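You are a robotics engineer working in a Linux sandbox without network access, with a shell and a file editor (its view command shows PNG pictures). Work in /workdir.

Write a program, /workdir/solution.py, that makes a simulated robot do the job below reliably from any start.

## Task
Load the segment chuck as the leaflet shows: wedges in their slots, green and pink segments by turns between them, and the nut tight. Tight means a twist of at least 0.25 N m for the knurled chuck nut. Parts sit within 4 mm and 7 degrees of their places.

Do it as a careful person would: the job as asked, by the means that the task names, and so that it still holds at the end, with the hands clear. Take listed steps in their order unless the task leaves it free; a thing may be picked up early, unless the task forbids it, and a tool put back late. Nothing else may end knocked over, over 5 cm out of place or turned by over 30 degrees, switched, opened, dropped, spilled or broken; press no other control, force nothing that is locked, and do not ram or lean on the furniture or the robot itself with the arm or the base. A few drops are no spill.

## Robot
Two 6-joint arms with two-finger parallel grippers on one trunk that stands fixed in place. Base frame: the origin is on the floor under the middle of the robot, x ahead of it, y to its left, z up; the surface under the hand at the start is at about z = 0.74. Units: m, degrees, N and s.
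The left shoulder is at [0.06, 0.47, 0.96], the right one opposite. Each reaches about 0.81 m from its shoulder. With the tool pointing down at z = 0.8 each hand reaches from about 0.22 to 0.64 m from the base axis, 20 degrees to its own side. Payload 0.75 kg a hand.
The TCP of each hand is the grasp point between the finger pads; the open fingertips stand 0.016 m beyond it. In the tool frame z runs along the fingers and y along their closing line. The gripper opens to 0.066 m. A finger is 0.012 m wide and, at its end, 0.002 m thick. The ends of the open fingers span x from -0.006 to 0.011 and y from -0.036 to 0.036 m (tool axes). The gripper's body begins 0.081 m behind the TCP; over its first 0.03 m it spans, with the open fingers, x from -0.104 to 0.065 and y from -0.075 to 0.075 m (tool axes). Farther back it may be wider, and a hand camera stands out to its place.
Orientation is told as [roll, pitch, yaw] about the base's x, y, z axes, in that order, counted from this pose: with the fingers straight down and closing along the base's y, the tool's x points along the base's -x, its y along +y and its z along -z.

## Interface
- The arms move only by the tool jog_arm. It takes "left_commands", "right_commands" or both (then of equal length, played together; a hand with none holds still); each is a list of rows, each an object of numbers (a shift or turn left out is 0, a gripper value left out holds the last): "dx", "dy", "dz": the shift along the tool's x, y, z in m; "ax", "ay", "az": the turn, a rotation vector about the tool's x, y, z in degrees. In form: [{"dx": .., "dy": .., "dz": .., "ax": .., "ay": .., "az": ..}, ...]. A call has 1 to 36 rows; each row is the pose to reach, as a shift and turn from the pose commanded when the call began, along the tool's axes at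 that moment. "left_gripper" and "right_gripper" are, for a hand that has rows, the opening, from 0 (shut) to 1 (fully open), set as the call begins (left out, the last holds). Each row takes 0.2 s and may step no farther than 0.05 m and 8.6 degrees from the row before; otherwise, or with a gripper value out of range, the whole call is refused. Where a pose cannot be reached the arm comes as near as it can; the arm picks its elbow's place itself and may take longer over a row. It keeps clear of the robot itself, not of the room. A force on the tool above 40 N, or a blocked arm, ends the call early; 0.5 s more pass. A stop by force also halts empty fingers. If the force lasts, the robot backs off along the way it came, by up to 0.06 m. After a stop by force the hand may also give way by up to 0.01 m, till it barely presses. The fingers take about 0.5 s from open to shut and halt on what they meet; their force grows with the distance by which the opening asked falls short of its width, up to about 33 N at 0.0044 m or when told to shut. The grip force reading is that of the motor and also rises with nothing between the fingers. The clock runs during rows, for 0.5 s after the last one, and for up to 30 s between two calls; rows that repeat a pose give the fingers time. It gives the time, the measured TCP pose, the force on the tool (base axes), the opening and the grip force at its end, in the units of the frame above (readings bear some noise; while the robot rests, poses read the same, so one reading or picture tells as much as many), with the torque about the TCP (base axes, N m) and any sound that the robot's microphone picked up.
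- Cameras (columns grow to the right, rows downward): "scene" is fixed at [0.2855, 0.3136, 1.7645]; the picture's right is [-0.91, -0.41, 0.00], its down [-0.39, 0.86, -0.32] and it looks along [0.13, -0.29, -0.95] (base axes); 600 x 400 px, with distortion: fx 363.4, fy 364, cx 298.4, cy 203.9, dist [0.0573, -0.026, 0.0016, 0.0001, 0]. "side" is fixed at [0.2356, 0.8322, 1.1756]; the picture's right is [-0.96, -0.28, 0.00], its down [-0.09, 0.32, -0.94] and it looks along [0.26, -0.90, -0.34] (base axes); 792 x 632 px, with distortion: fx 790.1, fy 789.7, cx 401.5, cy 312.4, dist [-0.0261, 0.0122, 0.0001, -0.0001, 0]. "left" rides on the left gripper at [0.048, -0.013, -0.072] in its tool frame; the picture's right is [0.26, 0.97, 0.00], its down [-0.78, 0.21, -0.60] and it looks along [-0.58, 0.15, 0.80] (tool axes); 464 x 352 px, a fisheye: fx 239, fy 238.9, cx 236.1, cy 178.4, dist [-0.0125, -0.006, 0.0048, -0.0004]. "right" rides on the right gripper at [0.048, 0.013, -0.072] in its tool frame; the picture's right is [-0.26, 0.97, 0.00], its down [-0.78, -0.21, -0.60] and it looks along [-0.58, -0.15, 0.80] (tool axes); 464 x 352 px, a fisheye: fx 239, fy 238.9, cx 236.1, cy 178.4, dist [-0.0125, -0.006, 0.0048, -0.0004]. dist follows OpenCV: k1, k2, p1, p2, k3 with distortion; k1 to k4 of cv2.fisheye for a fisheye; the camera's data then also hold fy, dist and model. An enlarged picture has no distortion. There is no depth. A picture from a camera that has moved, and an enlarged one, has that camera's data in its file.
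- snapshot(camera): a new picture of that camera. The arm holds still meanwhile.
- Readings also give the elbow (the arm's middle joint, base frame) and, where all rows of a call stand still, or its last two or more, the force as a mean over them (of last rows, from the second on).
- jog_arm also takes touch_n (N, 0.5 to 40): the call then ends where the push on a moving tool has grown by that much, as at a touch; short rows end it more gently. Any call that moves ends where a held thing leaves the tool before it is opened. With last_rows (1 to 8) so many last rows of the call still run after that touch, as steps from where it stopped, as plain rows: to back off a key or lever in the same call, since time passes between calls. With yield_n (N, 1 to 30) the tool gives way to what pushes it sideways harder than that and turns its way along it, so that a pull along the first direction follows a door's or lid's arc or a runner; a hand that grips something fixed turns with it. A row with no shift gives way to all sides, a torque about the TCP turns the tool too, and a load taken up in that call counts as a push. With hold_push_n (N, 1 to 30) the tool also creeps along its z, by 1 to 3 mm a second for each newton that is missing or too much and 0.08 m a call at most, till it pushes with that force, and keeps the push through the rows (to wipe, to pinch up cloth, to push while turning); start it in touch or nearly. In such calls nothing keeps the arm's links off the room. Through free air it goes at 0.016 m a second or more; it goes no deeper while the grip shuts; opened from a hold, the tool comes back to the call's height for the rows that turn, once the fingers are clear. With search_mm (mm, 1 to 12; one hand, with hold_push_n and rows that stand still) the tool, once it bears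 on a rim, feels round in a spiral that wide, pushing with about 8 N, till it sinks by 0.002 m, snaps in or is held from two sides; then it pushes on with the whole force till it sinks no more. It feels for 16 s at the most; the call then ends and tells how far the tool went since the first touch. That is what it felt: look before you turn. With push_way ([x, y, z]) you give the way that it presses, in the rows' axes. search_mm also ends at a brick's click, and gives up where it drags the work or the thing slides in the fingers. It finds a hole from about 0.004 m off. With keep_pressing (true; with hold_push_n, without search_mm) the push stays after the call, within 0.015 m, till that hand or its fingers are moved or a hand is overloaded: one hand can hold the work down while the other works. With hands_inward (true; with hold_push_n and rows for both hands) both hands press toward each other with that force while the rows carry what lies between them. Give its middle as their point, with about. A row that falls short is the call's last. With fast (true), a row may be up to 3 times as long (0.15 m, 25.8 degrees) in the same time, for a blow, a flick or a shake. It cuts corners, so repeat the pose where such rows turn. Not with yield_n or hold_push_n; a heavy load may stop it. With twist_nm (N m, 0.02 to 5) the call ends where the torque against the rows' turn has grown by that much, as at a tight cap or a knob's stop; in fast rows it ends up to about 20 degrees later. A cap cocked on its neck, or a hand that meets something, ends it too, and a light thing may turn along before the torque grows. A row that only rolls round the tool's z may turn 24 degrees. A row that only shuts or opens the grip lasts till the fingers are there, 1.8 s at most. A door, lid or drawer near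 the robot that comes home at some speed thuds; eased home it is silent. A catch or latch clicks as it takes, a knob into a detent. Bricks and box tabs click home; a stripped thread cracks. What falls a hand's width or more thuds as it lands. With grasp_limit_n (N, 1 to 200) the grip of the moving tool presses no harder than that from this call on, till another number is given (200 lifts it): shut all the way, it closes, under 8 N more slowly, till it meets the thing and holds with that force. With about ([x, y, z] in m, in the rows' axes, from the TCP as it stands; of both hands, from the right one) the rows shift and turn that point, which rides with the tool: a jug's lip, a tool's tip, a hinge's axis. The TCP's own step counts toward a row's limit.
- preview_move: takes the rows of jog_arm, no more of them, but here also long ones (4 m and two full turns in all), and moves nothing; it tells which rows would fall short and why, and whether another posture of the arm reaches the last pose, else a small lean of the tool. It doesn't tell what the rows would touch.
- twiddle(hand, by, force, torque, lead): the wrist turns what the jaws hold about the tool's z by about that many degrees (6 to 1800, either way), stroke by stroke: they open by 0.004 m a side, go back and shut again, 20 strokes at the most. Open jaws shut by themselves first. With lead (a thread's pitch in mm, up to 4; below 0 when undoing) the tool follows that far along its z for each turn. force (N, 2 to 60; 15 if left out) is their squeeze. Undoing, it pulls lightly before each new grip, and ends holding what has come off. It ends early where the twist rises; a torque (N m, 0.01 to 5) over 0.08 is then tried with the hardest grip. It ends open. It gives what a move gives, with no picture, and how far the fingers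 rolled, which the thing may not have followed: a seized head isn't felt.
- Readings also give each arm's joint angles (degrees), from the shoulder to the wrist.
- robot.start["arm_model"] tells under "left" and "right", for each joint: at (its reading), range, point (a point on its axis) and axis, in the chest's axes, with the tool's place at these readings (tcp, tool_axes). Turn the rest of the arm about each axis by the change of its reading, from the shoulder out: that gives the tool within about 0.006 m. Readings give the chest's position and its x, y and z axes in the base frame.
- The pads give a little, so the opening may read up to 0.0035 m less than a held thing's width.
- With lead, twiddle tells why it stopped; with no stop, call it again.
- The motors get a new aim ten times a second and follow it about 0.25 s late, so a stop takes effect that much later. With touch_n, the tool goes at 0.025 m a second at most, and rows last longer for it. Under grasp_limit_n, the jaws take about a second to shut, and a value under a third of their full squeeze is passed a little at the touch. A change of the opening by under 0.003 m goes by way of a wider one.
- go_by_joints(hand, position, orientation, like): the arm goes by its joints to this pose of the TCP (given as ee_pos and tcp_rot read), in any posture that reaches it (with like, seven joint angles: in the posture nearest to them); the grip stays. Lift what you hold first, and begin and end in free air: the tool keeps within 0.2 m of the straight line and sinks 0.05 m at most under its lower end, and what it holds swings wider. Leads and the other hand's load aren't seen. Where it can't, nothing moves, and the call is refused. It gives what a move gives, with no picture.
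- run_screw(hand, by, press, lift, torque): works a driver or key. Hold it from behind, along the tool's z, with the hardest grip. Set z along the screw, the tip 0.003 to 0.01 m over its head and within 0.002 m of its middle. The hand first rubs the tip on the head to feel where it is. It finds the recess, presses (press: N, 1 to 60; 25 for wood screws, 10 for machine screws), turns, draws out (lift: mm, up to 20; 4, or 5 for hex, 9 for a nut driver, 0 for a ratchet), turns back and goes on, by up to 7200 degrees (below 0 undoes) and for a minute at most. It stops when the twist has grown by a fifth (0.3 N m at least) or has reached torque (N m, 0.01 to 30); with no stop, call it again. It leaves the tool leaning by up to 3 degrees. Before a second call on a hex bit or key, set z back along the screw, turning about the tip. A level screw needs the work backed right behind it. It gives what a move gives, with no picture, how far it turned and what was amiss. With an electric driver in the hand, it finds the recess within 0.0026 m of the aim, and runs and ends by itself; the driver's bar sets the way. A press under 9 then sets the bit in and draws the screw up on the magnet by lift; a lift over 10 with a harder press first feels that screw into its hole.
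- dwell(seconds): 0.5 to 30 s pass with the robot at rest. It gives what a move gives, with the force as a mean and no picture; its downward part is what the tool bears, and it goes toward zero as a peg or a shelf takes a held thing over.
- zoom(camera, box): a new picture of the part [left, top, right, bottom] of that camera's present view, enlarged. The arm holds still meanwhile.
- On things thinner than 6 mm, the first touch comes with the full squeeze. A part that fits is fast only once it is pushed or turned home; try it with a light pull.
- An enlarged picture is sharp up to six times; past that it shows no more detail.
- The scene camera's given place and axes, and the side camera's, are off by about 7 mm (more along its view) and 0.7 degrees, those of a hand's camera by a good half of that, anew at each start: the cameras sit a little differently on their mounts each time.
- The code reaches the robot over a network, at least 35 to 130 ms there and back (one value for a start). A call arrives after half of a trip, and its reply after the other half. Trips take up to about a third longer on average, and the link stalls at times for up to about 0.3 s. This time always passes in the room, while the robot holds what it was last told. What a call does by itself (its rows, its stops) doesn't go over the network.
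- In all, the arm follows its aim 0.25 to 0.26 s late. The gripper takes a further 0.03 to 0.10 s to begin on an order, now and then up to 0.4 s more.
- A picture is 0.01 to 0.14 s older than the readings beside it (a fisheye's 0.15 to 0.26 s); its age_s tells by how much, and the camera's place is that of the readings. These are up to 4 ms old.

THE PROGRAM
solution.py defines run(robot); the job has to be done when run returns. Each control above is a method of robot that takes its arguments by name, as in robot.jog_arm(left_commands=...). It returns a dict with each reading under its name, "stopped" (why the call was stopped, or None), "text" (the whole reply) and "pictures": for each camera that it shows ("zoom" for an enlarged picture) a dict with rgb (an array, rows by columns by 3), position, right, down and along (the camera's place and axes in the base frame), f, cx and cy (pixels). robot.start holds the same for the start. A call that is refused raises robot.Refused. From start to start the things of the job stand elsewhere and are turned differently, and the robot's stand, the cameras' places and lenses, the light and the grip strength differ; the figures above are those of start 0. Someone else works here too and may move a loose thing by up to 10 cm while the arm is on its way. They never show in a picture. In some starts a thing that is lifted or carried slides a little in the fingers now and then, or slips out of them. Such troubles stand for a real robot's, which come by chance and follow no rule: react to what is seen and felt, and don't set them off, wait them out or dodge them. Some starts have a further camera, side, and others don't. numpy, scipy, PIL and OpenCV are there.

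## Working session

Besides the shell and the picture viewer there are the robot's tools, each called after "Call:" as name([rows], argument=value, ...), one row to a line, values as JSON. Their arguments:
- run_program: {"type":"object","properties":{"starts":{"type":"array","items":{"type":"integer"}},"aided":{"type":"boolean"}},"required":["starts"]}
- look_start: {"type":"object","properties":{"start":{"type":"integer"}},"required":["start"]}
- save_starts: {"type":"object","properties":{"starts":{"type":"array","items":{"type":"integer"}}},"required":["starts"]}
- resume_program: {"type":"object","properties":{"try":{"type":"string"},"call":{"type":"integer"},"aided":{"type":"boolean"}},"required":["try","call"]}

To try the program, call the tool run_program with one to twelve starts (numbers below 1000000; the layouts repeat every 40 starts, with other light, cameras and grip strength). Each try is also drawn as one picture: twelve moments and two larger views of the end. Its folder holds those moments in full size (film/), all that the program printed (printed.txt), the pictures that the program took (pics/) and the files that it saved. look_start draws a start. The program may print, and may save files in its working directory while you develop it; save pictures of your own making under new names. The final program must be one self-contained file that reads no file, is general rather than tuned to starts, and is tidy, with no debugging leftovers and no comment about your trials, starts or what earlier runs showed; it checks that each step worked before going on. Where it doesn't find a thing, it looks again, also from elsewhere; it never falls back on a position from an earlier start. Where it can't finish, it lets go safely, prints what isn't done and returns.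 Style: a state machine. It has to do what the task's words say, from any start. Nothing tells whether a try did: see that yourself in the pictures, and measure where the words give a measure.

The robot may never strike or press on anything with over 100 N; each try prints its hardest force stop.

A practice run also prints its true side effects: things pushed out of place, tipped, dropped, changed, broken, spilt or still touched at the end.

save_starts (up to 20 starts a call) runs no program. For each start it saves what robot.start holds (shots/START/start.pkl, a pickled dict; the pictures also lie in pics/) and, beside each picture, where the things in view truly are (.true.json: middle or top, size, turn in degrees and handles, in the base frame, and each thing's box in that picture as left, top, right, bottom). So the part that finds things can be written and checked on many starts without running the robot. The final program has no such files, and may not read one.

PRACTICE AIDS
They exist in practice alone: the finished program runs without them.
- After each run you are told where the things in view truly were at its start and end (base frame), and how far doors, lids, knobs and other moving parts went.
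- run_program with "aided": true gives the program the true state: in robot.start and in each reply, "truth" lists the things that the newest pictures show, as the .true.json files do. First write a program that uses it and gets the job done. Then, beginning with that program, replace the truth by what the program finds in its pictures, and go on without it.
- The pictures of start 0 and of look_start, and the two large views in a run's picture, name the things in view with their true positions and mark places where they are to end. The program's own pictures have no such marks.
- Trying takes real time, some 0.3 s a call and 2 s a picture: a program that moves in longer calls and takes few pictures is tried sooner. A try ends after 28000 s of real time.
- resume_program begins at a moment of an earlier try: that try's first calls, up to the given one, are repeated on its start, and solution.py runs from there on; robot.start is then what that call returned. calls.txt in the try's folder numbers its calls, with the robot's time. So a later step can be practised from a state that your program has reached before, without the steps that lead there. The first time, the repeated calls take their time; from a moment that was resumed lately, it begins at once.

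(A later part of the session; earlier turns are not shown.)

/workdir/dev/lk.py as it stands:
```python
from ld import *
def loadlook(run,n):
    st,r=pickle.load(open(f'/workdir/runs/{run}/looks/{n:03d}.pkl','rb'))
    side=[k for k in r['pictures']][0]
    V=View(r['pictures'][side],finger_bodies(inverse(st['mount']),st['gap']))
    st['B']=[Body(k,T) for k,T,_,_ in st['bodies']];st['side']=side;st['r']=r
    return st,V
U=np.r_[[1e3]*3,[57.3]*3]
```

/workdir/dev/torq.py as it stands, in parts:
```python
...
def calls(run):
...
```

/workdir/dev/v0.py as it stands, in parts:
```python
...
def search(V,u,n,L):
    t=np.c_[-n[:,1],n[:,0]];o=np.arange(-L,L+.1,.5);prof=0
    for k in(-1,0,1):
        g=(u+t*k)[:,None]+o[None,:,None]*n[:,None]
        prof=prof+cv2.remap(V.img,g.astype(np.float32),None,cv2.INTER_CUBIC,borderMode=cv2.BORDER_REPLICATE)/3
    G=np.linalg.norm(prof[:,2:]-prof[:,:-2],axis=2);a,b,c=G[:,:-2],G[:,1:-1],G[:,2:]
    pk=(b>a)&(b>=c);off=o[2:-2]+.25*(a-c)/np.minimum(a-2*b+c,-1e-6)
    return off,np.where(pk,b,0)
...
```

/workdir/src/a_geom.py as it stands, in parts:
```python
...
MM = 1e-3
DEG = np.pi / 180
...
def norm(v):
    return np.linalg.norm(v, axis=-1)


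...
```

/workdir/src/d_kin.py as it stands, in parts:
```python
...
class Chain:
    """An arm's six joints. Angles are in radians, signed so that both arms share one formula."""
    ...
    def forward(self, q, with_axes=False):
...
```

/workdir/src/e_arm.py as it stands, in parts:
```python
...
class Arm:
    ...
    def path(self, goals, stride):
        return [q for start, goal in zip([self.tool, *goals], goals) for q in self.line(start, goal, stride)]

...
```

```bash
cd /workdir; for s in 40 41 53 63; do echo $s; grep -B3 -A9 "== drag" runs/010_start$s/out.txt | grep -v "look\|chuck \[\|== plan" | cut -c1-210 | head -24; done
```

```text
40
    mv c43 7r to [421.6 -42.1  68.5] err [-1.  1.  1.] dq [ -0.4   5.9   5.7   2.1 -11.1  -2.8] eq [ 0.28 -0.4   0.63 -0.42 -0.85  0.08] F [0.4, -0.3, 2.4] g 25.8
    mv c45 6r to [421.9 -42.   39.6] err [-0.6  1.   0.3] dq [-0.3  3.4 -0.6  1.  -1.8 -0.6] eq [ 0.04  0.03 -0.09  0.31  0.06 -0.13] F [-2.9, -2.3, 1.5] g 25.8
== drag t=82.7 c46 
    mv c47 7r to [399.3 -34.4  39.5] err [ 9.  -5.2  0.3] dq [ 3.8 -1.9  3.8 -1.  -2.4  4.1] eq [-0.96  0.25 -0.6  -0.48  0.44 -0.05] F [18.7, -1.4, -1.8] g 8.9
  !! call 48 stopped in row 5 (right hand): the arm was blocked; the commanded pose is now the measured one []
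the right arm stopped in row 5 (right hand): the arm was blocked; the commanded pose is now the measured one
== recover t=86.3 c48 
== survey t=87.7 c49 
    mv c50 30r to [ 231.1 -637.4  244.2] err [ 1.   2.8 -6.2] dq [-95.5 -64.7  45.   -7.4  35.   25.7] eq [-0.43  0.96  0.45  1.31 -0.1  -0.98] F [-1.6, 2.4, -0.8] g 29.9
== take t=94.3 c51 ('right', 'chuck', array([ 0.49, -0.07]), None, 'lean', 16, 'w', 0.008, 'cost', np.float64(2.1))
--
    mv c58 6r to [397.1 -34.1  40.3] err [-1.9  0.3  0.9] dq [ 0.1  2.7  0.5  0.1 -3.1 -0.4] eq [ 0.11 -0.19  0.15  0.21  0.2  -0.08] F [0.8, 0.9, 0.5] g 26.1
    mv c59 2r to [398.3 -34.4  38.7] err [-0.7 -0.  -0.7] dq [-0.1  0.2 -0.2 -0.2 -0.2  0.1] eq [ 0.15  0.04  0.04 -0.39 -0.    0.41] F [-1.8, -3.4, 0.7] g 26.1
== drag t=106.7 c60 
  !! call 61 stopped in row 7 (right hand): the arm was blocked; the commanded pose is now the measured one []
the right arm stopped in row 7 (right hand): the arm was blocked; the commanded pose is now the measured one
== recover t=108.5 c61 
== survey t=109.5 c62 
    mv c63 30r to [ 227.7 -636.4  239.6] err [ -2.5   3.7 -10.7] dq [-95.6 -64.5  44.2  -6.2  36.6  23.4] eq [-1.13  0.6   1.66  1.63 -0.95 -1.56] F [-1.0, 3.6, -1.1] g 30.5
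== take t=116.1 c64 ('right', 'chuck', array([ 0.49, -0.07]), None, 'lean', 16, 'w', 0.008, 'cost', np.float64(2.1))
    mv c65 22r to [396.1 -28.2 147.2] err [-1.9  6.2 11.6] dq [ 96.2  55.6 -51.2   5.1 -20.6 -22.8] eq [ 0.98 -0.72 -0.96 -1.51  0.54  2.02] F [-3.0, -4.0, -0.4] g 26.5
--
    mv c69 7r to [395.4 -37.   35.1] err [-2.7 -2.6 -4.3] dq [ 0.   3.1  0.3  0.2 -2.9  0. ] eq [-0.05  0.33  0.13  0.25  0.58 -0.05] F [-3.5, -4.2, 1.0] g 26.5
    mv c70 3r to [400.1 -33.5  38.9] err [ 2.1  0.9 -0.4] dq [ 0.1 -0.3 -0.1 -0.3 -0.6  0.1] eq [-0.04  0.32 -0.54 -0.31  0.09  0.36] F [0.4, -0.2, -1.3] g 26.5
41
    mv c24 7r to [341.1 -16.4  68.6] err [ 0.5 -0.1  2.4] dq [-0.3  5.4  3.4  1.  -8.6 -1.6] eq [-0.06 -0.08 -0.35 -0.03  0.57  0.14] F [0.5, 1.0, 0.8] g 26.1
    mv c26 7r to [341.3 -17.3  39.2] err [ 0.8 -0.9  0.6] dq [ 0.1  2.5  1.4  0.3 -4.1 -0.8] eq [-0.1  -0.1   0.06 -0.1   0.1   0.28] F [0.3, 0.0, 1.8] g 26.1
== drag t=42.3 c27 
    mv c28 7r to [315.1 -35.4  38.9] err [ 2.2  2.2 -0.1] dq [ 1.4 -5.8 11.5  0.6 -5.8  0.3] eq [-0.01 -0.08  0.23 -0.04 -1.21 -0.26] F [16.6, 17.0, -0.1] g 8.6
    mv c29 7r to [288.5 -56.9  39.2] err [ 1.6 -0.8  0.3] dq [ 1.5 -4.5  8.9  0.5 -3.4  0.8] eq [-0.12 -0.11  0.13 -0.27 -0.21  0.26] F [16.4, 14.0, -0.1] g 8.5
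    mv c30 6r to [275.6 -67.   39.2] err [4.3 0.3 0.4] dq [ 1.1 -2.4  4.9  0.6 -2.3  0.1] eq [-0.47  0.21 -0.51  0.05  0.18 -0.27] F [18.0, 15.6, 0.8] g 8.5
    mv c33 7r to [275.2 -67.6  68.8] err [-0.7 -0.5 -0.3] dq [-0.  -3.5 -0.6 -0.6  4.1  1. ] eq [-0.05 -0.2   0.48  0.34 -0.49 -0.56] F [-0.4, 0.5, -3.2] g 25.6
== survey t=52.4 c33 
    mv c34 27r to [ 228.5 -636.1  242.5] err [-1.2  3.9 -7.8] dq [-103.3  -51.8   28.8  -10.1   26.  -102. ] eq [-0.5   0.35  1.26  1.17 -0.63 -0.46] F [-1.4, 2.6, -0.3] g 25.6
== take t=58.4 c35 ('right', 'wedge', array([ 0.41, -0.13]), ('slot', 1), 'lean', 0, 'w', np.float64(0.022), 'cost', np.float64(2.5))
53
    mv c24 7r to [340.1  -7.   67.5] err [0.5 0.6 1.4] dq [-0.1  5.9  3.5  1.8 -9.8 -2.5] eq [-0.09  0.06 -0.42  0.17  0.51  0.35] F [-0.3, 0.6, 2.3] g 25.9
    mv c26 7r to [339.8  -7.1  38.4] err [0.3 0.5 0.7] dq [ 0.1  2.7  1.3  0.7 -4.2 -1.6] eq [ 0.08 -0.09  0.04 -0.27 -0.2   0.46] F [0.3, 0.0, 0.5] g 25.9
== drag t=42.2 c27 
    mv c28 7r to [313.6  -8.7  38.6] err [ 9.  -1.7 -0. ] dq [ 3.5 -3.   5.9 -0.3 -3.5  3.1] eq [-0.83  0.06  0.02 -0.19 -0.95 -0.45] F [19.9, 3.9, -2.8] g 8.8
    mv c29 7r to [282.9  -8.8  38.6] err [ 4.3 -1.7  0.1] dq [ 3.6 -1.9  3.7 -0.2 -1.3  3.2] eq [-0.4   0.04 -0.14 -0.52  0.11  0.81] F [20.2, 7.9, -4.4] g 8.7
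    mv c30 7r to [261.8 -10.6  38.9] err [12.2 -3.6  0.4] dq [ 3.7 -1.9  3.8 -0.2 -2.4  2.6] eq [-1.61  0.44 -1.1   0.26  1.44 -1.67] F [18.2, 2.2, -1.0] g 8.7
    mv c31 5r to [261.8 -10.6  38.9] err [12.2 -3.6  0.5] dq [ 1.6 -0.4  1.1 -0.3 -1.4  1.7] eq [-1.61  0.43 -1.07  0.27  1.42 -1.68] F [18.8, 2.5, -1.6] g 8.7
    mv c32 5r to [261.7 -10.6  38.9] err [12.1 -3.6  0.5] dq [ 1.6 -0.4  1.1 -0.3 -1.4  1.7] eq [-1.6   0.42 -1.06  0.27  1.41 -1.67] F [18.3, 2.5, -2.8] g 8.7
    mv c33 5r to [261.7 -10.6  38.9] err [12.1 -3.6  0.5] dq [ 1.6 -0.4  1.1 -0.3 -1.4  1.7] eq [-1.6   0.42 -1.06  0.27  1.41 -1.67] F [18.3, 2.9, -3.9] g 8.7
    mv c34 5r to [261.7 -10.6  38.9] err [12.2 -3.6  0.4] dq [ 1.6 -0.4  1.1 -0.3 -1.4  1.7] eq [-1.56  0.4  -1.02  0.11  1.32 -1.5 ] F [19.2, 2.9, -4.1] g 8.7
    mv c37 7r to [346.7  -0.   68.6] err [60.4 -0.5 -2. ] dq [ 0.  -3.3 -0.6 -0.8  3.7  1.2] eq [ -5.7    7.02 -13.32  -1.02   9.29  -3.99] F [1.1, 1.8, -1.9] g 26.3
== survey t=55.6 c37 
--
    mv c44 5r to [290.4 -12.5  65.6] err [-2.3 -0.6 -0.6] dq [ 2.   3.8 -5.2 -0.9  0.4  2.4] eq [ 0.11 -0.1   0.33  0.28 -0.04 -0.31] F [-1.0, -3.5, 0.7] g 26.3
    mv c46 6r to [293.2 -12.7  40.2] err [ 0.5 -0.8  1.7] dq [-0.1  3.   0.4 -0.  -3.6 -0.1] eq [-0.2  -0.42  0.49  0.41 -0.37 -0.64] F [-0.1, -1.2, 0.7] g 26.3
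== drag t=74.7 c47 
    mv c48 7r to [261.5 -31.1  39.9] err [  2.3 -10.   -0.2] dq [ 3.2 -3.6  7.1 -0.1 -3.8  2.9] eq [-0.7  -1.37  2.77 -0.   -1.77 -1.81] F [18.2, 12.7, -6.8] g 9.1
    mv c49 5r to [261.5 -30.7  39.8] err [ 8.5 -8.  -0.2] dq [ 1.3  0.8 -1.6 -0.   1.2  2.3] eq [-1.14 -0.41  0.81 -0.59 -0.12 -0.1 ] F [14.3, -0.7, -0.2] g 9.4
    mv c50 5r to [261.5 -30.8  40. ] err [ 8.5 -8.1 -0. ] dq [ 1.1  0.4 -0.8  0.6  0.1  0.1] eq [-1.16 -0.44  0.81 -0.54 -0.07  0.15] F [16.7, -2.5, 0.9] g 9.4
    mv c51 5r to [261.5 -30.7  40. ] err [ 8.5 -8.  -0. ] dq [ 1.2  0.4 -0.8  0.5  0.1 -0.2] eq [-1.16 -0.43  0.79 -0.54 -0.06  0.16] F [16.3, -3.7, 0.9] g 9.4
    mv c52 5r to [261.4 -30.7  40. ] err [ 8.4 -8.  -0. ] dq [ 1.2  0.4 -0.8  0.5  0.1 -0.2] eq [-1.15 -0.43  0.8  -0.54 -0.06  0.18] F [16.1, -3.1, 1.9] g 9.4
    mv c55 7r to [301.  -71.7  71.3] err [ 25.1 -22.1   1.7] dq [ 0.  -3.5 -0.6 -0.4  4.1  0.5] eq [-3.71 -1.32  1.99 -0.94 -0.76 -0.95] F [0.2, 0.1, -3.0] g 26.3
== survey t=85.5 c55 
    mv c56 26r to [ 306.3 -607.7  251.6] err [76.4 32.   1.5] dq [-103.4  -51.6   28.7   -4.3   28.7 -138.9] eq [16.55  5.44 -4.93 -0.79 -4.35 16.47] F [-2.6, 1.7, -0.5] g 26.3
63
    mv c26 6r to [450.7 -49.8  38.2] err [-0.3 -2.  -1.2] dq [-0.1  2.9  0.1  0.8 -2.4 -1.4] eq [-0.17  0.14 -0.1   0.09  0.54 -0.23] F [-1.6, -2.3, 1.3] g 26.1
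    mv c27 2r to [450.1 -46.9  38.1] err [-1.   0.8 -1.2] dq [ 0.2 -0.1  0.1 -0.1 -0.5  0.3] eq [ 0.11  0.11  0.05  0.09 -0.16 -0.09] F [4.1, 3.2, -1.0] g 26.1
    mv c28 2r to [451.4 -48.4  38.3] err [ 0.3 -0.7 -1. ] dq [-0.1 -0.1 -0.1 -0.1  0.2  0.1] eq [-0.11  0.14 -0.07  0.1   0.1  -0.2 ] F [0.3, 0.3, -2.2] g 26.1
== drag t=43.3 c29 
    mv c30 7r to [424.4 -42.   39.7] err [ 5.7 -1.9  0.6] dq [ 3.3 -3.4  6.8 -0.2 -3.9  2.7] eq [-0.48  0.19 -0.49 -0.29 -0.02 -0.57] F [19.2, 2.2, 0.7] g 8.7
    mv c31 7r to [399.6 -37.9  39.8] err [ 9.1 -4.9  0.8] dq [ 3.4 -2.5  5.2 -0.1 -2.8  3.3] eq [-0.89 -0.12  0.15 -0.51 -0.73  0.1 ] F [22.1, 4.4, -0.2] g 8.8
    mv c32 7r to [364.7 -28.8  40.1] err [-1.6 -1.9  1.1] dq [ 3.5 -1.6  3.3  0.  -1.4  2.6] eq [-0.   -0.37  0.42 -0.01  0.3   0.58] F [19.0, 0.0, -0.1] g 8.7
  !! call 33 stopped in row 5 (right hand): the arm was blocked; the commanded pose is now the measured one []
the right arm stopped in row 5 (right hand): the arm was blocked; the commanded pose is now the measured one
== recover t=51.0 c33 
== survey t=52.4 c34 
    mv c35 31r to [ 230.8 -637.   239.8] err [  1.1   2.4 -10.9] dq [-97.7 -61.5  39.3 -11.8  36.   35.9] eq [-1.23  0.86  1.46  2.28 -1.62 -1.54] F [-1.0, 2.2, -1.1] g 29.9
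--
    mv c41 2r to [351.9 -25.6  67. ] err [ 0.2 -0.1 -0.5] dq [-0.3 -0.   0.1  0.6  0.6 -0.4] eq [-0.07  0.05  0.05  0.22 -0.12 -0.21] F [1.9, 1.9, 0.9] g 25.6
    mv c42 6r to [351.6 -25.   39.4] err [-0.   0.4  0. ] dq [ 0.1  3.   0.4  0.4 -3.4 -0.7] eq [-0.1   0.13 -0.27  0.47  0.34 -0.29] F [0.9, -0.4, 1.7] g 25.6
== drag t=71.2 c43 
    mv c44 7r to [328.6 -14.6  39.6] err [ 7.2 -1.6  0.4] dq [ 4.1 -1.2  2.3 -1.4 -1.7  4.9] eq [-0.58  0.11 -0.23 -0.64 -0.39 -0.13] F [18.1, 2.9, 0.3] g 9.0
    mv c45 7r to [302.2  -7.   39.8] err [ 6.6 -4.3  0.6] dq [ 3.9 -0.7  1.5 -0.7 -0.6  4.3] eq [-0.72 -0.27  0.42 -0.56 -0.38  0.26] F [18.8, -0.1, -0.4] g 9.0
  !! call 46 stopped in row 5 (right hand): the arm was blocked; the commanded pose is now the measured one []
the right arm stopped in row 5 (right hand): the arm was blocked; the commanded pose is now the measured one
== recover t=76.9 c46 
== survey t=77.9 c47 
    mv c48 31r to [ 227.9 -630.9  238.3] err [ -2.4   9.1 -12.3] dq [-104.8  -59.1   35.    -5.5   39.9   18.9] eq [-0.26  0.43  2.11  1.75 -0.54 -1.38] F [-1.6, 0.9, -1.1] g 29.9
--
```

```bash
cd /workdir; cat > tmp/b8.py <<'E'
import sys;sys.path.insert(0,'dev')
from torq import *
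for run,rng in (('010_start40',list(range(45,49))+[59,60,61]+list(range(70,76))),('010_start63',list(range(28,34))+list(range(42,47))+list(range(55,62))),('010_start53',range(26,38)),('010_start41',range(26,31))):
    L=pickle.load(open(f'/workdir/runs/{run}/log.pkl','rb'))
    C=calls(run)['right'];ch=Chain(L[0][2]['arm_model']['right'],L[0][2]['chest position'])
    for c in C:
        if c['i'] in rng:
            r=L[c['i']][2];n=len(c['qc'])
            if c['stop']: n=int(c['stop'].split()[3])
            qc=c['qc'][n-1]
            print(run[-2:],c['i'],n,'lead',(qc-c['q']).round(1),'mm',((ch.forward(qc*DEG)-c['T'])[:3,3]/MM).round(0),'q',c['q'].round(0),c['F'],'STOP' if c['stop'] else '',[l for l in r['text'].split('\n') if not l.startswith(('t:','left','right_','chest','right joints'))])
E
python3 tmp/b8.py | cut -c1-420
```

```text
40 45 6 lead [-0.3  0.5 -0.5 -0.1 -0.  -0.1] mm [ 3. -1. -2.] q [ 47.  45.  77.  10.  43. -31.] [-2.9, -2.3, 1.5]  []
40 46 1 lead [-0.3  0.2  0.1  0.2 -0.8 -0.2] mm [ 3. -1. -2.] q [ 47.  45.  77.  10.  44. -31.] [-3.4, -2.9, 0.8]  []
40 47 8 lead [ 6.6 -0.9  1.2  1.7  0.1  0.2] mm [-58.  34.   3.] q [ 50.  44.  80.   8.  42. -27.] [18.7, -1.4, -1.8]  []
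40 48 5 lead [ 9.7 -1.6  2.4  2.1  0.3  2.1] mm [-88.  44.   3.] q [ 50.  43.  81.   8.  40. -26.] [0.4, 0.1, -3.8] STOP ['stops so far: 1', 'stopped in row 5 (right hand): the arm was blocked; the commanded pose is now the measured one']
40 59 2 lead [-0.3  0.4  0.   0.2 -0.6 -0.1] mm [ 3. -1. -3.] q [ 50.  43.  80.   8.  41. -26.] [-1.8, -3.4, 0.7]  ['stops so far: 1']
40 60 1 lead [-0.3  0.4  0.   0.2 -0.4  0.1] mm [ 2. -1. -3.] q [ 50.  43.  80.   8.  41. -26.] [-0.2, -0.7, 2.6]  ['stops so far: 1']
40 61 7 lead [ 8.9 -1.1  1.5  2.   0.6  2. ] mm [-79.  43.   3.] q [ 51.  43.  82.   6.  38. -23.] [0.8, 0.2, -2.7] STOP ['stops so far: 2', 'stopped in row 7 (right hand): the arm was blocked; the commanded pose is now the measured one']
40 70 3 lead [ 0.4 -1.2 -0.2 -0.2 -0.4 -0. ] mm [ 1.  7. 13.] q [ 50.  44.  80.   8.  41. -26.] [0.4, -0.2, -1.3]  ['stops so far: 2']
40 71 2 lead [ 0.2 -1.2  0.7  0.3 -0.3 -0.3] mm [-2.  2.  9.] q [ 50.  43.  80.   8.  41. -26.] [3.7, 2.7, -2.2]  ['stops so far: 2']
40 72 1 lead [ 0.  -1.1  0.5 -0.1 -0.4 -0.4] mm [1. 1. 9.] q [ 50.  43.  80.   8.  41. -26.] [2.6, 2.9, -0.5]  ['stops so far: 2']
40 73 7 lead [ 9.2 -1.6  2.   1.9 -0.1  1.7] mm [-81.  45.   6.] q [ 51.  43.  81.   6.  39. -23.] [1.0, 1.0, 0.1] STOP ['stops so far: 3', 'stopped in row 7 (right hand): the arm was blocked; the commanded pose is now the measured one']
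40 74 1 lead [-0. -0. -0.  0.  0. -0.] mm [0. 0. 0.] q [ 51.  43.  81.   6.  39. -23.] [-0.6, 0.8, 0.8]  ['stops so far: 3']
40 75 30 lead [ 0.3 -0.6 -0.9 -1.6  0.2  1.1] mm [-0. -5.  7.] q [-45. -21. 127.   2.  74.  -1.] [-0.8, 2.9, -1.4]  ['stops so far: 3']
63 28 2 lead [-0.2 -1.4  0.   0.3 -0.4 -0.1] mm [ 5.  3. 14.] q [ 44.  49.  69.  12.  51. -45.] [0.3, 0.3, -2.2]  []
63 29 1 lead [-0.1 -1.3 -0.   0.3 -0.1  0.3] mm [ 4.  3. 13.] q [ 44.  49.  69.  12.  51. -46.] [2.0, 2.3, -1.6]  []
63 30 8 lead [ 5.7 -1.2  1.8  1.9  0.3  0.4] mm [-52.  31.   3.] q [ 46.  45.  75.  12.  47. -44.] [19.2, 2.2, 0.7]  []
63 31 7 lead [ 6.6 -1.   1.6  2.4  1.   0.3] mm [-62.  31.   2.] q [ 49.  43.  81.  11.  44. -40.] [22.1, 4.4, -0.2]  []
63 32 7 lead [ 6.6 -0.7  1.2  2.4  0.7 -0.3] mm [-61.  28.   1.] q [ 52.  41.  84.  11.  42. -37.] [19.0, 0.0, -0.1]  []
63 33 5 lead [ 9.  -1.4  2.8  1.7 -0.4  1.7] mm [-81.  31.  -0.] q [ 54.  40.  86.  11.  41. -36.] [-5.7, -1.3, -0.6] STOP ['stops so far: 1', 'stopped in row 5 (right hand): the arm was blocked; the commanded pose is now the measured one']
63 42 6 lead [ 1.   0.1  1.1  0.3 -0.4 -0.1] mm [-12.   0.  -6.] q [ 54.  40.  86.  10.  40. -29.] [0.9, -0.4, 1.7]  ['stops so far: 1']
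63 43 1 lead [ 1.2  0.1  1.   0.6 -0.1  0.2] mm [-14.   1.  -6.] q [ 54.  40.  87.   9.  40. -29.] [1.4, 1.8, 2.0]  ['stops so far: 1']
63 44 8 lead [ 6.8 -1.1  1.6  2.3  0.5  0.3] mm [-63.  23.   2.] q [ 58.  39.  89.   7.  38. -25.] [18.1, 2.9, 0.3]  ['stops so far: 1']
63 45 7 lead [ 7.5 -0.8  1.2  2.8  0.9  0. ] mm [-70.  23.   2.] q [ 61.  38.  91.   6.  37. -20.] [18.8, -0.1, -0.4]  ['stops so far: 1']
63 46 5 lead [11.  -0.9  1.5  2.9  0.8  2. ] mm [-100.   31.    1.] q [ 61.  38.  91.   5.  37. -18.] [1.6, 1.8, -0.6] STOP ['stops so far: 2', 'stopped in row 5 (right hand): the arm was blocked; the commanded pose is now the measured one']
53 26 7 lead [ 0.3  0.3  0.7  0.3 -0.5 -0.6] mm [-4. -1. -5.] q [ 56.  42.  84.  15.  40. 135.] [0.3, 0.0, 0.5]  []
53 27 1 lead [ 0.3  0.2  0.7  0.2 -0.5 -0.3] mm [-4. -1. -5.] q [ 56.  42.  84.  15.  40. 135.] [0.0, 0.5, 6.9]  []
53 28 8 lead [ 5.9 -0.8  1.4  1.3  1.2  0.3] mm [-56.  16.   0.] q [ 58.  39.  90.  14.  35. 137.] [19.9, 3.9, -2.8]  []
53 29 7 lead [ 6.3 -0.9  1.5  1.8  1.1 -0.5] mm [-60.  13.   0.] q [ 62.  37.  93.  14.  34. 141.] [20.2, 7.9, -4.4]  []
53 30 7 lead [ 7.9 -1.3  2.6  1.5 -0.4  1.2] mm [-72.  13.  -0.] q [ 64.  35.  96.  14.  33. 142.] [18.2, 2.2, -1.0]  ["right hand out of reach, approached as far as the arm can: row 4 (row 4: the arm would meet the robot's body; short by 0.009 m and 0.0 degrees)"]
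53 31 5 lead [ 9.5 -1.7  3.7  1.3 -1.8  2.9] mm [-84.  14.  -1.] q [ 64.  35.  96.  14.  33. 142.] [18.8, 2.5, -1.6]  ["right hand out of reach, approached as far as the arm can: row 2 (row 2: the arm would meet the robot's body; short by 0.008 m and 0.0 degrees)"]
53 32 5 lead [11.1 -2.2  4.8  1.  -3.2  4.6] mm [-96.  15.  -1.] q [ 64.  35.  96.  14.  33. 142.] [18.3, 2.5, -2.8]  ["right hand out of reach, approached as far as the arm can: row 2 (row 2: the arm would meet the robot's body; short by 0.008 m and 0.0 degrees)"]
53 33 5 lead [12.7 -2.6  5.8  0.7 -4.6  6.2] mm [-109.   16.   -1.] q [ 64.  35.  96.  14.  33. 142.] [18.3, 2.9, -3.9]  ["right hand out of reach, approached as far as the arm can: row 2 (row 2: the arm would meet the robot's body; short by 0.007 m and 0.0 degrees)"]
53 34 5 lead [14.3 -3.   6.8  0.6 -5.9  7.7] mm [-121.   17.   -2.] q [ 64.  35.  96.  13.  33. 143.] [19.2, 2.9, -4.1]  ["right hand out of reach, approached as far as the arm can: row 2 (row 2: the arm would meet the robot's body; short by 0.007 m and 0.0 degrees)"]
53 35 3 lead [ 1.8 -4.9  9.7 -0.6 -9.8  4.5] mm [-15. -12.   3.] q [ 62.  40.  87.  14.  42. 138.] [-17.7, -5.8, 2.2]  []
53 36 1 lead [ 2.7 -5.  10.1 -0.6 -9.5  5.1] mm [-25. -11.   2.] q [ 61.  40.  86.  14.  42. 137.] [-13.4, -3.4, 0.7]  []
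53 37 7 lead [ 5.7 -8.1 13.4  1.1 -9.7  3.9] mm [-59.   3.  12.] q [ 55.  44.  73.  12.  55. 134.] [1.1, 1.8, -1.9]  []
41 26 7 lead [ 0.3  0.1  1.   0.2 -0.8 -0.5] mm [-4. -1. -5.] q [ 55.  47.  71.  10.  59. 101.] [0.3, 0.0, 1.8]  []
41 27 1 lead [ 0.3  0.1  0.9  0.2 -0.7 -0.2] mm [-4. -1. -5.] q [ 55.  47.  71.  10.  59. 100.] [2.1, 0.6, 5.3]  []
41 28 7 lead [ 2.4 -0.6  1.9  0.7  1.5  0.2] mm [-28.  -2.  -3.] q [ 56.  41.  83.  10.  52. 100.] [16.6, 17.0, -0.1]  []
41 29 7 lead [ 2.5 -0.5  1.8  0.9  1.7 -0.1] mm [-29.  -3.  -3.] q [ 58.  37.  92.  11.  48. 101.] [16.4, 14.0, -0.1]  []
41 30 6 lead [ 2.9 -0.7  2.3  0.9  1.5  0.2] mm [-33.  -5.  -3.] q [ 58.  35.  96.  11.  46. 101.] [18.0, 15.6, 0.8]  []
```

View /workdir/runs/010_start41/film.png

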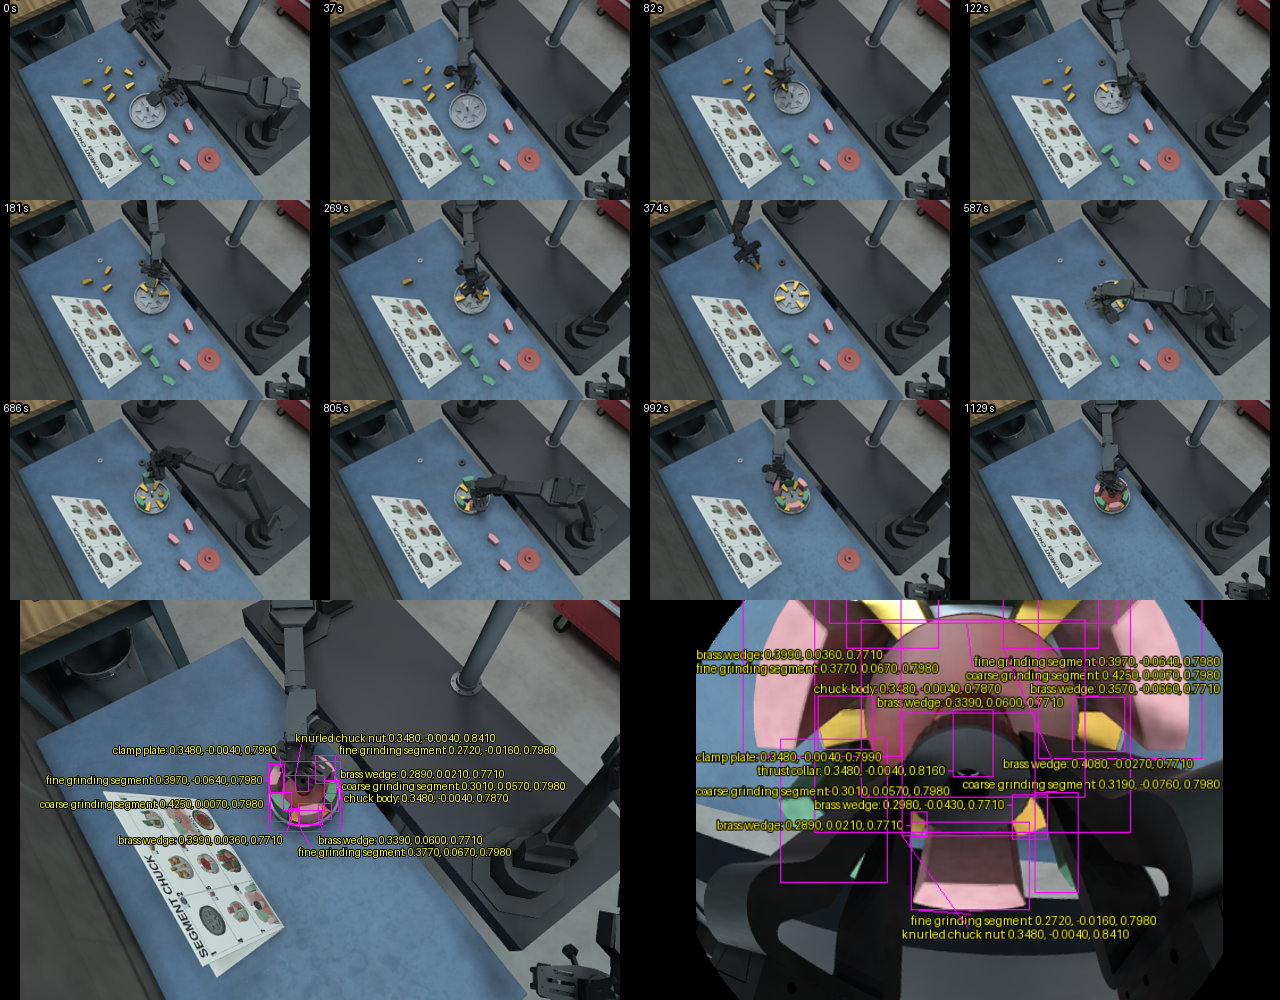

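```bash
cd /workdir; cat > tmp/b9.py <<'E'
import re,numpy as np,sys,collections
np.set_printoptions(precision=1,suppress=True,linewidth=200)
def arr(s): return np.array([float(x) for x in re.findall(r'-?\d+\.?\d*',s)])
A=collections.defaultdict(list)
for run in ['010_start40','010_start41','010_start53','010_start63']:
    pz=None
    for l in open(f'runs/{run}/out.txt'):
        if l.startswith('== take'): kind=re.search(r"'(wedge|green|pink|plate|collar|nut|chuck)'",l).group(1)
        if l.startswith('== '): state=l.split()[1]
        m=re.match(r'    mv c(\d+) (\d+)r to \[(.*?)\] err \[(.*?)\].*F \[(.*?)\]',l)
        if m:
            p,e,F=arr(m[3]),arr(m[4]),arr(m[5])
            if pz is not None and int(m[2])<8 and pz-(p[2]-e[2])>6 and pz-p[2]>0 and np.linalg.norm(pp[:2]-p[:2])<3:
                A[(kind if 'foot' in l else 'empty')].append((e[2],F[2]))
            pz=p[2];pp=p
for k,a in A.items():
    a=np.array(a);print(k)
    for lo,hi in((-9,1.5),(1.5,3.5),(3.5,6),(6,9),(9,20)):
        s=a[(a[:,0]>=lo)&(a[:,0]<hi),1]
        if len(s): print('  left',lo,hi,len(s),np.percentile(s,[0,10,50,90,100]))
E
python3 tmp/b9.py; sed -n 392,400p runs/010_start41/out.txt >/dev/null; sed -n 420,445p runs/010_start41/out.txt | cut -c1-200
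```

```text
empty
  left -9 1.5 84 [0.4 0.6 1.4 2.  2.8]
  left 1.5 3.5 15 [0.6 0.7 1.2 2.1 2.2]
pink
  left -9 1.5 2 [-4.6 -4.4 -3.5 -2.6 -2.4]
  left 1.5 3.5 17 [-2.  -1.9 -1.3 -0.   0.3]
  left 3.5 6 12 [-1.4 -0.9  3.2  7.2 12.6]
  left 6 9 6 [-1.1 -1.  -0.5  6.6 13.3]
wedge
  left -9 1.5 11 [-4.7 -1.9 -0.8 -0.2  1.4]
  left 1.5 3.5 32 [-3.3 -2.1 -0.4  6.1  7.4]
  left 3.5 6 37 [-1.8 -1.1  3.2  9.1 14.8]
  left 6 9 43 [-1.   3.5  5.5  8.9 14.4]
  left 9 20 37 [ 3.2  4.8  9.3 12.2 15.5]
green
  left -9 1.5 14 [-4.4 -3.  -1.5 -0.9 -0.4]
  left 1.5 3.5 12 [-2.1 -1.6 -0.9 -0.1  0.1]
  left 3.5 6 20 [-2.5 -1.7  2.6  7.8  9. ]
  left 6 9 12 [-0.6  1.8  4.7  9.9 17.5]
  left 9 20 4 [ 5.7  5.9  7.9 10.  10.2]
plate
  left -9 1.5 4 [-1.6 -1.4 -0.8 -0.3 -0.1]
collar
  left -9 1.5 4 [0.3 0.7 1.6 1.7 1.7]
  left 1.5 3.5 1 [3.6 3.6 3.6 3.6 3.6]
  left 3.5 6 1 [6.5 6.5 6.5 6.5 6.5]
nut
  left -9 1.5 1 [-1.6 -1.6 -1.6 -1.6 -1.6]
  left 1.5 3.5 1 [-0.6 -0.6 -0.6 -0.6 -0.6]
  left 3.5 6 1 [8.2 8.2 8.2 8.2 8.2]
  left 6 9 1 [8.8 8.8 8.8 8.8 8.8]
== take t=606.0 c393 ('left', 'green', array([0.53, 0.29]), ('pocket', 0), 'lean', 24, 'w', np.float64(0.026), 'cost', np.float64(3.7))
    mv c394 15r to [526.8 297.7 134.2] err [-0.6 -1.2  1.2] dq [ 37.6 -12.3  23.8 -17.6   0.2  55.9] eq [ 0.07 -0.23  0.33 -0.69 -0.14  0.28] F [-5.8, 1.0, -0.3] g 43.6
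  look 108 c395 l  cam [ 1.6 -0.8  0.5 -0.2 -0.6 -0. ] ch0.97/33 pi0.84/196 gr0.91/54 pi0.93/96 0.2s
    mv c396 4r to [529.9 297.3 115.2] err [ 1.1 -1.5  2.6] dq [ 0.1  2.1  0.6 -0.5 -2.6  0.3] eq [-0.09 -0.09 -0.35 -0.11  0.21  0.17] F [0.1, 0.2, 1.4] g 43.6
  look 109 c397 l  cam [ 2.4  0.3 -0.9  0.4 -0.8 -0.2] pi0.85/196 gr0.92/126 pi0.91/48 0.2s
    mv c398 3r to [527.8 297.7 111.6] err [-0.3 -0.4 -0.9] dq [ 0.1  1.1 -1.3  0.5  1.9 -1.5] eq [-0.03  0.19 -0.13 -0.03  0.17  0.08] F [-5.1, 0.0, 0.2] g 43.6
    mv c399 7r to [529.  297.8  77.6] err [ 0.9 -0.4  1.1] dq [ 0.   3.3  1.5 -1.3 -4.6  2.6] eq [-0.02  0.1  -0.44  0.13  0.38 -0.43] F [0.2, 0.2, 1.9] g 43.6
    mv c401 6r to [527.  298.2  92.6] err [-2.3  0.7 -7. ] dq [-0.  -2.2 -0.7  0.8  2.6 -1.6] eq [ 0.04  0.58  0.44 -0.14 -0.36  0.36] F [-0.4, -0.5, -5.3] g 25.9 foot 14.9
== seat t=618.3 c401 
    mv c404 56r to [313.4 -74.5 207.2] err [3.  1.3 4.6] dq [-60.2   4.8 -30.9  46.6   9.2 214. ] eq [ 0.06 -0.04 -0.68  0.72  0.77 -0.5 ] F [-2.1, 7.1, -3.4] g 25.8 foot 129.7
  look 110 c405 l load 0.93 [-2.4  0.   2.2  0.2  1.   0.1] cam [ 1.6  1.2 -1.2  0.2  0.  -0. ] ch0.92/237 we0.83/69 we0.83/101 we0.86/69 gr0.88/121 nu0.95/112 0.3s
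    mv c406 10r to [311.7 -77.6 133.6] err [ 0.6 -0.2  2.4] dq [  0.2   3.5   8.2   0.4 -11.1  -2.9] eq [-0.04 -0.36  0.35  0.42 -0.4  -0.21] F [-0.3, -0.5, -1.1] g 25.8 foot 58.1
  look 111 c407 l load 0.93 [-0.   0.7  0.1  0.5  0.   0. ] cam [ 1.4 -0.7  0.4 -0.2 -0.2 -0.2] ch0.88/265 we0.89/74 we0.82/100 we0.87/54 we0.83/69 gr0.87/42 gr0.71/68 nu0.96/89 0.3s
    mv c408 2r to [310.8 -77.1 130.4] err [-0.   0.4 -1.1] dq [ 0.2  0.   0.1 -0.9  0.2  0.5] eq [ 0.05 -0.03  0.23 -0.11 -0.2   0.08] F [0.3, -0.5, -1.8] g 25.8 foot 54.9
    mv c409 8r to [312.3 -74.  114.8] err [-0.1 -0.2 -3.6] dq [ 0.2  0.2  2.   0.5 -2.1 -0.7] eq [ 0.04  0.54 -0.42 -0.24  0.23  0.32] F [2.3, -7.6, -3.7] g 25.8 foot 39.3
  look 112 c410 l load 0.90 [ 0.  -0.1  0.  -0.1 -0.   0. ] cam [ 0.4 -0.1  0.4  0.1 -0.2 -0.1] ch0.87/257 we0.89/71 we0.85/87 we0.92/58 we0.83/67 gr0.92/40 gr0.56/34 nu0.96/93 0.3s
    mv c411 3r to [312.3 -73.9 116.1] err [-0.1 -0.1 -2.3] dq [-0.  -0.7  0.7  0.2 -0.5 -0.3] eq [ 0.03  0.32 -0.21 -0.17  0.09  0.16] F [2.4, -7.7, -3.7] g 25.8 foot 40.6
    mv c412 2r to [312.1 -73.9 116.5] err [-0.2 -0.1 -1.9] dq [-0.  -0.3  0.2  0.2 -0.1 -0.2] eq [-0.    0.24 -0.1  -0.06  0.01  0.06] F [3.5, -7.3, -4.3] g 25.8 foot 41.0
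    mv c413 2r to [312.1 -73.9 118.4] err [-0.3 -0.  -0. ] dq [-0.  -0.2  0.1  0.1 -0.  -0.1] eq [ 0.01 -0.05  0.08 -0.1  -0.09  0.03] F [2.5, -7.4, -4.0] g 25.8 foot 43.0
    mv c414 5r to [312.5 -73.5 109.8] err [0.2 0.4 2.9] dq [-0.   0.9  0.6  0.5 -1.4 -0.7] eq [ 0.01 -0.39  0.21  0.05  0.   -0.01] F [-1.5, 1.8, -1.6] g 25.8 foot 34.4
    mv c415 5r to [312.5 -73.4 102.9] err [0.2 0.4 4.7] dq [-0.   1.1  0.2  0.2 -1.  -0.5] eq [-0.01 -0.66  0.43  0.2  -0.11 -0.21] F [0.4, -0.1, -0.1] g 25.8 foot 27.5
    mv c416 7r to [312.4 -71.6 128.5] err [-0.1  1.7 -2.8] dq [ 0.  -2.1 -1.8 -0.9  3.6  1.6] eq [ 0.01  0.01  0.52  0.19 -0.23  0.08] F [-0.2, 0.4, -4.5] g 25.8 foot 53.2
  look 113 c417 l load 0.89 [-0.3  0.2 -0.1  0.2  0.2  0. ] cam [-0.1  0.  -0.   0.   0.  -0.1] ch0.89/260 we0.88/68 we0.83/99 we0.89/48 we0.83/71 gr0.92/37 gr0.69/62 nu0.95/94 0.3s
    mv c418 4r to [309.9 -77.7 136. ] err [-0.9 -0.2  4.5] dq [-0.2  1.1 -2.7 -0.9  1.7  0.6] eq [-0.05 -0.68  0.45 -0.09 -0.26 -0.02] F [-2.2, 7.3, -1.5] g 25.8 foot 60.6
  look 114 c419 l load 0.88 [ 0.4  0.4  0.1  0.3 -0.3  0. ] cam [ 0.5  0.  -0.2 -0.  -0.  -0. ] ch0.88/277 we0.91/78 we0.83/100 we0.88/59 we0.83/70 gr0.92/47 gr0.72/65 nu0.97/96 0.3s
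    mv c420 3r to [310.5 -78.2 133.5] err [-0.4 -0.6  2.2] dq [ 0.1  0.9 -0.8  0.   0.8  0.3] eq [-0.03 -0.19 -0.04 -0.11  0.   -0.04] F [-1.8, 5.9, -2.9] g 25.8 foot 58.2
```

```bash
cd /workdir; grep -n "foot 28.9\|foot 27.8" runs/010_start40/out.txt | cut -c1-20;  grep -B5 "foot 28.9\|foot 27.8" runs/010_start40/out.txt | cut -c1-190; grep -B6 -m1 "foot 29.3" runs/010_start41/out.txt | cut -c1-190; grep -B12 -A3 "not where" runs/010_start40/out.txt | cut -c1-190 | tail -18
```

```text
124:    mv c114 4r t
216:    mv c198 4r t
    mv c109 8r to [ 501.8 -135.6   63.9] err [-1.1  0.1 -4.2] dq [-0.3 -0.8  4.5 -0.2 -5.  -1.1] eq [-0.02  0.38  0.13  0.29 -0.21 -0.19] F [6.0, 4.4, -3.8] g 22.0 foot 29.4
  look 27 c110 r load 0.87 [-0.3 -0.   0.  -0.2  1.3  0.1] cam [0.  0.2 0.1 0.1 0.1 0. ] ch0.80/173 we0.90/95 we0.97/47 we0.95/69 co0.92/82 nu0.90/48 0.2s
    mv c111 3r to [ 500.1 -135.5   65.1] err [-2.7 -0.4 -3. ] dq [ 0.5 -0.1 -0.8 -1.6  0.8  1.3] eq [ 0.08 -0.01  0.63  0.15 -0.24  0.22] F [0.2, 0.4, -5.6] g 22.0 foot 30.5
    mv c112 3r to [ 502.2 -135.2   68.1] err [-0.6 -0.1 -0. ] dq [-0.1 -0.  -0.6 -0.1  0.2 -0.2] eq [-0.02  0.05 -0.09  0.13  0.27  0.  ] F [-1.8, -1.3, -3.8] g 22.0 foot 33.5
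    mv c113 1r to [ 502.  -135.4   68.5] err [-0.8 -0.3  0.4] dq [ 0.  -0.1  0.1 -0.1 -0.3 -0. ] eq [-0.01  0.06 -0.2   0.06  0.51  0.06] F [1.3, 2.5, -4.8] g 22.0 foot 33.9
    mv c114 4r to [ 505.5 -133.2   63.5] err [2.7 1.9 6.1] dq [ 0.   0.9  0.6  0.  -1.8 -0.2] eq [-0.01 -0.33 -0.56  0.03  0.18  0.15] F [-1.1, -0.4, -1.4] g 22.0 foot 28.9
--
    mv c193 8r to [542.7 -83.7  62. ] err [-0.8  0.1 -1.1] dq [-0.5  1.3  0.3 -0.4 -1.8  0.8] eq [ 0.04  0.11 -0.07  0.17  0.13 -0.11] F [-5.3, -5.3, -1.7] g 21.6 foot 32.4
  look 50 c194 r load 0.91 [-0.2 -0.4 -0.1 -1.2  0.6  0.3] cam [-0.   0.6  0.4  0.1  0.1  0.1] ch0.85/155 0.1s
    mv c195 3r to [541.9 -84.9  58.5] err [-1.4 -1.  -4.7] dq [-0.1 -1.   2.  -1.  -2.1  1.9] eq [ 0.01  0.45 -0.09  0.24  0.23 -0.13] F [4.9, 6.2, -5.5] g 21.6 foot 28.8
    mv c196 3r to [542.8 -84.7  60.2] err [-0.6 -0.8 -3. ] dq [-0.  -0.4  0.  -0.2 -0.2  0.1] eq [ 0.01  0.22  0.13 -0.09 -0.04  0.11] F [3.3, 3.7, -4.1] g 21.6 foot 30.5
    mv c197 2r to [543.1 -84.3  62.2] err [-0.3 -0.4 -1. ] dq [-0.  -0.2 -0.1  0.1  0.  -0.1] eq [ 0.01 -0.05  0.33 -0.16 -0.22  0.19] F [0.5, 0.5, -4.7] g 21.6 foot 32.6
    mv c198 4r to [543.3 -81.   57.5] err [-0.1  2.9  5. ] dq [-0.   1.1 -0.3 -0.2 -0.7  0.6] eq [ 0.23 -0.52  0.21 -0.3  -0.29  0.4 ] F [-3.1, -4.0, -1.0] g 21.6 foot 27.8
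  look 16 c68 r load 0.79 [-0.2 -0.3  0.1 -0.6  0.3 -0.4] cam [-0.3 -0.2 -0.   0.3  0.1  0. ] ch0.87/250 pi0.96/57 0.1s
    mv c69 8r to [282.   21.   65.7] err [-0.2 -1.4 -1.8] dq [ 0.1  1.2  0.6  0.9 -1.4 -0.4] eq [-0.08 -0.03  0.44  0.11 -0.28 -0.43] F [0.2, -2.1, -2.1] g 22.2 foot 31.8
  look 17 c70 r load 0.81 [-2.1  0.4  1.8 -0.1  2.9 -1.3] cam [ 0.1  0.3  0.3  0.2 -0.1 -0.2] ch0.84/191 pi0.94/31 0.1s
    mv c71 4r to [283.7  21.1  65.5] err [ 1.8 -1.8 -0.5] dq [-1.1  0.6 -1.2  3.3  1.  -3.1] eq [-0.15 -0.1   0.29 -0.28 -0.13  0.08] F [-1.7, -4.9, -2.1] g 22.2 foot 33.1
    mv c72 2r to [283.7  21.2  65.5] err [ 1.8 -1.7 -0.4] dq [ 0.2  0.1 -0.3  0.2  0.1 -0.1] eq [-0.2  -0.09  0.26 -0.12 -0.11  0.09] F [-0.7, -5.4, -1.4] g 22.2 foot 33.1
    mv c73 2r to [283.4  23.6  67.4] err [1.6 0.7 1.4] dq [ 0.2  0.1 -0.3  0.1  0.1 -0.1] eq [-0.19  0.08 -0.42  0.21  0.24  0.03] F [-2.2, -6.4, -2.1] g 22.2 foot 34.9
    mv c74 5r to [284.1  25.2  61.7] err [2.3 2.4 6.4] dq [ 0.2  0.9  0.8 -0.2 -1.5 -0.1] eq [-0.06 -0.55 -0.24 -0.12 -0.07  0.2 ] F [0.8, -2.0, 6.7] g 22.1 foot 29.3
    mv c336 4r to [511.3   9.8 110.6] err [ 0.3 -0.7  0.5] dq [ 0.2  0.7  0.8  0.4 -1.5 -0.7] eq [ 0.02  0.03 -0.14 -0.19 -0.06 -0.19] F [-1.3, 0.6, -2.5] g 25.8 foot 32.0
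    mv c337 4r to [511.9   9.8 104.6] err [ 0.8 -0.7  3.2] dq [-0.   0.7  0.5  0.6 -0.9 -0.4] eq [ 0.05 -0.11 -0.43 -0.32  0.33 -0.03] F [-1.4, 1.5, 0.1] g 25.8 foot 26.1
    mv c338 5r to [511.6   9.7  95.6] err [-0.3 -0.1  3.8] dq [ 0.   1.1  0.5  0.7 -1.4 -0.9] eq [-0.05 -0.26 -0.29 -0.2   0.66  0.26] F [-3.5, 3.4, 2.5] g 25.8 foot 17.1
  home True [-0.9 -0.7  0.8  0.   0.3  0.4]
    mv c340 7r to [512.7   8.4 135.1] err [ 1.2 -0.9  4.4] dq [ 0.  -2.7 -1.8 -1.7  4.2  2.4] eq [ 0.03 -0.34 -0.01  0.13 -0.3   0.09] F [-0.6, 0.4, -1.3] g 34.8
  look 92 c341 l  cam [ 0.6 -1.8 -0.4 -0.2  0.   0.1] ch0.76/232 we0.88/81 we0.83/53 we0.87/89 gr0.88/120 gr0.82/102 pi0.94/51 0.2s
  seated ('pocket', 2) [-0.5  0.9  0.9  0.1 -0.1 -0.3]
  truth in chuck we(r63 a180 z16 t0) gr(r78 a148 z16 t0) we(r65 a60 z16 t0) we(r64 a119 z16 t0) we(r64 a-0 z16 t0) we(r65 a-120 z16 t0) we(r64 a-61 z16 t0)
== plan t=510.1 c341 
== take t=510.1 c341 ('left', 'green', array([0.64, 0.23]), ('pocket', 4), 'lean', 32, 'w', np.float64(0.026), 'cost', np.float64(5.6))
    mv c342 26r to [632.9 240.4 133.9] err [ 0.3 -2.2  1.1] dq [ 37.    1.1  -2.1 -52.4  13.7 -68.7] eq [-0.09  0.1  -0.27 -0.4   0.07  0.37] F [-4.0, 0.7, 0.4] g 43.8
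  look 93 c343 l  cam [ 0.4  1.1 -0.   0.3  0.1  0.4] ch0.74/206 we0.87/30 we0.84/31 gr0.19/54 pi0.76/107 gr0.86/124 0.2s
the green is not where it should be
```

```bash
cd /workdir; cat > tmp/c1.py <<'E'
import sys;sys.path.insert(0,'dev')
from torq import *
D=[]
for run in ['010_start40','010_start41','010_start63']:
    for arm,C in calls(run).items():
        prev=None
        for p,c in zip(C,C[1:]):
            lead=c['qc'][-1]-c['q'];dq=c['q']-p['q']
            rows=np.r_[p['qc'][-1:],c['qc']];d=np.diff(rows,axis=0)
            mono=(abs(d.sum(0))>.97*abs(d).sum(0)-.03)
            c.update(lead=lead,dq=dq,mono=mono,n=len(d),load=c['gf']>20 and c['gap']>.015,run=run,arm=arm)
        for p,c in zip(C[1:],C[2:]):
            if abs(c['dq']).max()<6 and not c['stop'] and not p['stop'] and c['grip'] is None and p['grip'] is None and c['load']==p['load']:
                thr=1 if c['load'] else 3.2
                if c['F'][2]<thr and p['F'][2]<thr and norm(c['F'])<11 and norm(p['F'])<11: D.append((p,c))
pickle.dump(D,open('tmp/D.pkl','wb'))
print(len(D))
for j in range(6):
    A=[];b=[]
    for p,c in D:
        if min(abs(p['dq'][j]),abs(c['dq'][j]))>.12 and p['mono'][j] and c['mono'][j]:
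            s=lambda x:np.tanh(x['dq']/.1)*x['mono']
            A.append(np.r_[s(c)-s(p),np.tanh(c['dq'][j]/1.5)-np.tanh(p['dq'][j]/1.5)]);b.append(c['lead'][j]-p['lead'][j])
    A=np.array(A);b=np.array(b);co=np.linalg.lstsq(A,b,rcond=None)[0];c1=np.linalg.lstsq(A[:,j:j+1],b,rcond=None)[0]
    print(j,len(b),co,'res',(b-A@co).std().round(3),'own only',c1,(b-A[:,j:j+1]@c1).std().round(3))
E
python3 tmp/c1.py
```

```text
1128
0 186 [ 0.24 -0.02  0.   -0.02  0.02 -0.01 -0.02] res 0.124 own only [0.24] 0.129
1 517 [ 0.02  0.85  0.05  0.03  0.01  0.05 -0.03] res 0.333 own only [0.82] 0.34
2 576 [-0.03  0.    0.22 -0.02 -0.14 -0.03 -0.15] res 0.612 own only [0.23] 0.624
3 469 [-0.02  0.01  0.02 -0.01  0.02 -0.02  0.05] res 0.289 own only [0.03] 0.292
4 669 [ 0.02 -0.02  0.04  0.01 -0.04  0.02  0.1 ] res 0.367 own only [-0.01] 0.372
5 393 [-0.01 -0.01  0.01  0.01 -0.01  0.16  0.05] res 0.38 own only [0.17] 0.381
```

```bash
cd /workdir; python3 - <<'E'
import sys;sys.path.insert(0,'dev')
from lk import *
st,V=loadlook('010_start40',93)
T=st['r']['truth'];T=T['things'] if isinstance(T,dict) else T
print([(t['name'][:6],t['centre'],t['yaw']) for t in T if 'coarse' in t['name']]);print([(k,T[:2,3],f) for k,T,l,f in st['bodies'] if k=='green'])
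D=pickle.load(open('tmp/D.pkl','rb'))
for name,sel in (('load',lambda c:c['load']),('free',lambda c:not c['load']),('near',lambda c:c['q'][1]<42),('far',lambda c:c['q'][1]>=48)):
  for j in (0,1,2):
    A=[];b=[]
    for p,c in D:
        if sel(c) and min(abs(p['dq'][j]),abs(c['dq'][j]))>.12 and p['mono'][j] and c['mono'][j] and np.sign(p['dq'][j])!=np.sign(c['dq'][j]): b.append((c['lead'][j]-p['lead'][j])*np.sign(c['dq'][j])/2)
    print(name,j,len(b),np.percentile(b,[10,50,90]),end=' | ')
  print()
E
```

```text
[('coarse', [0.517, 0.008, 0.798], 70.0), ('coarse', [0.646, 0.234, 0.782], 171.0), ('coarse', [0.622, 0.363, 0.782], 153.0)]
[('green', array([0.51, 0.01]), False), ('green', array([0.64, 0.23]), True), ('green', array([0.62, 0.36]), False)]
load 0 88 [0.17 0.25 0.32] | load 1 149 [0.7  0.91 1.06] | load 2 235 [-0.2   0.32  0.58] | 
free 0 23 [0.1  0.19 0.25] | free 1 36 [0.48 0.59 0.7 ] | free 2 24 [0.09 0.28 0.44] | 
near 0 39 [0.11 0.22 0.31] | near 1 58 [0.5  0.65 0.88] | near 2 54 [0.24 0.35 0.53] | 
far 0 46 [0.16 0.22 0.29] | far 1 81 [0.6  0.92 1.07] | far 2 127 [-0.51  0.21  0.56] | 
```

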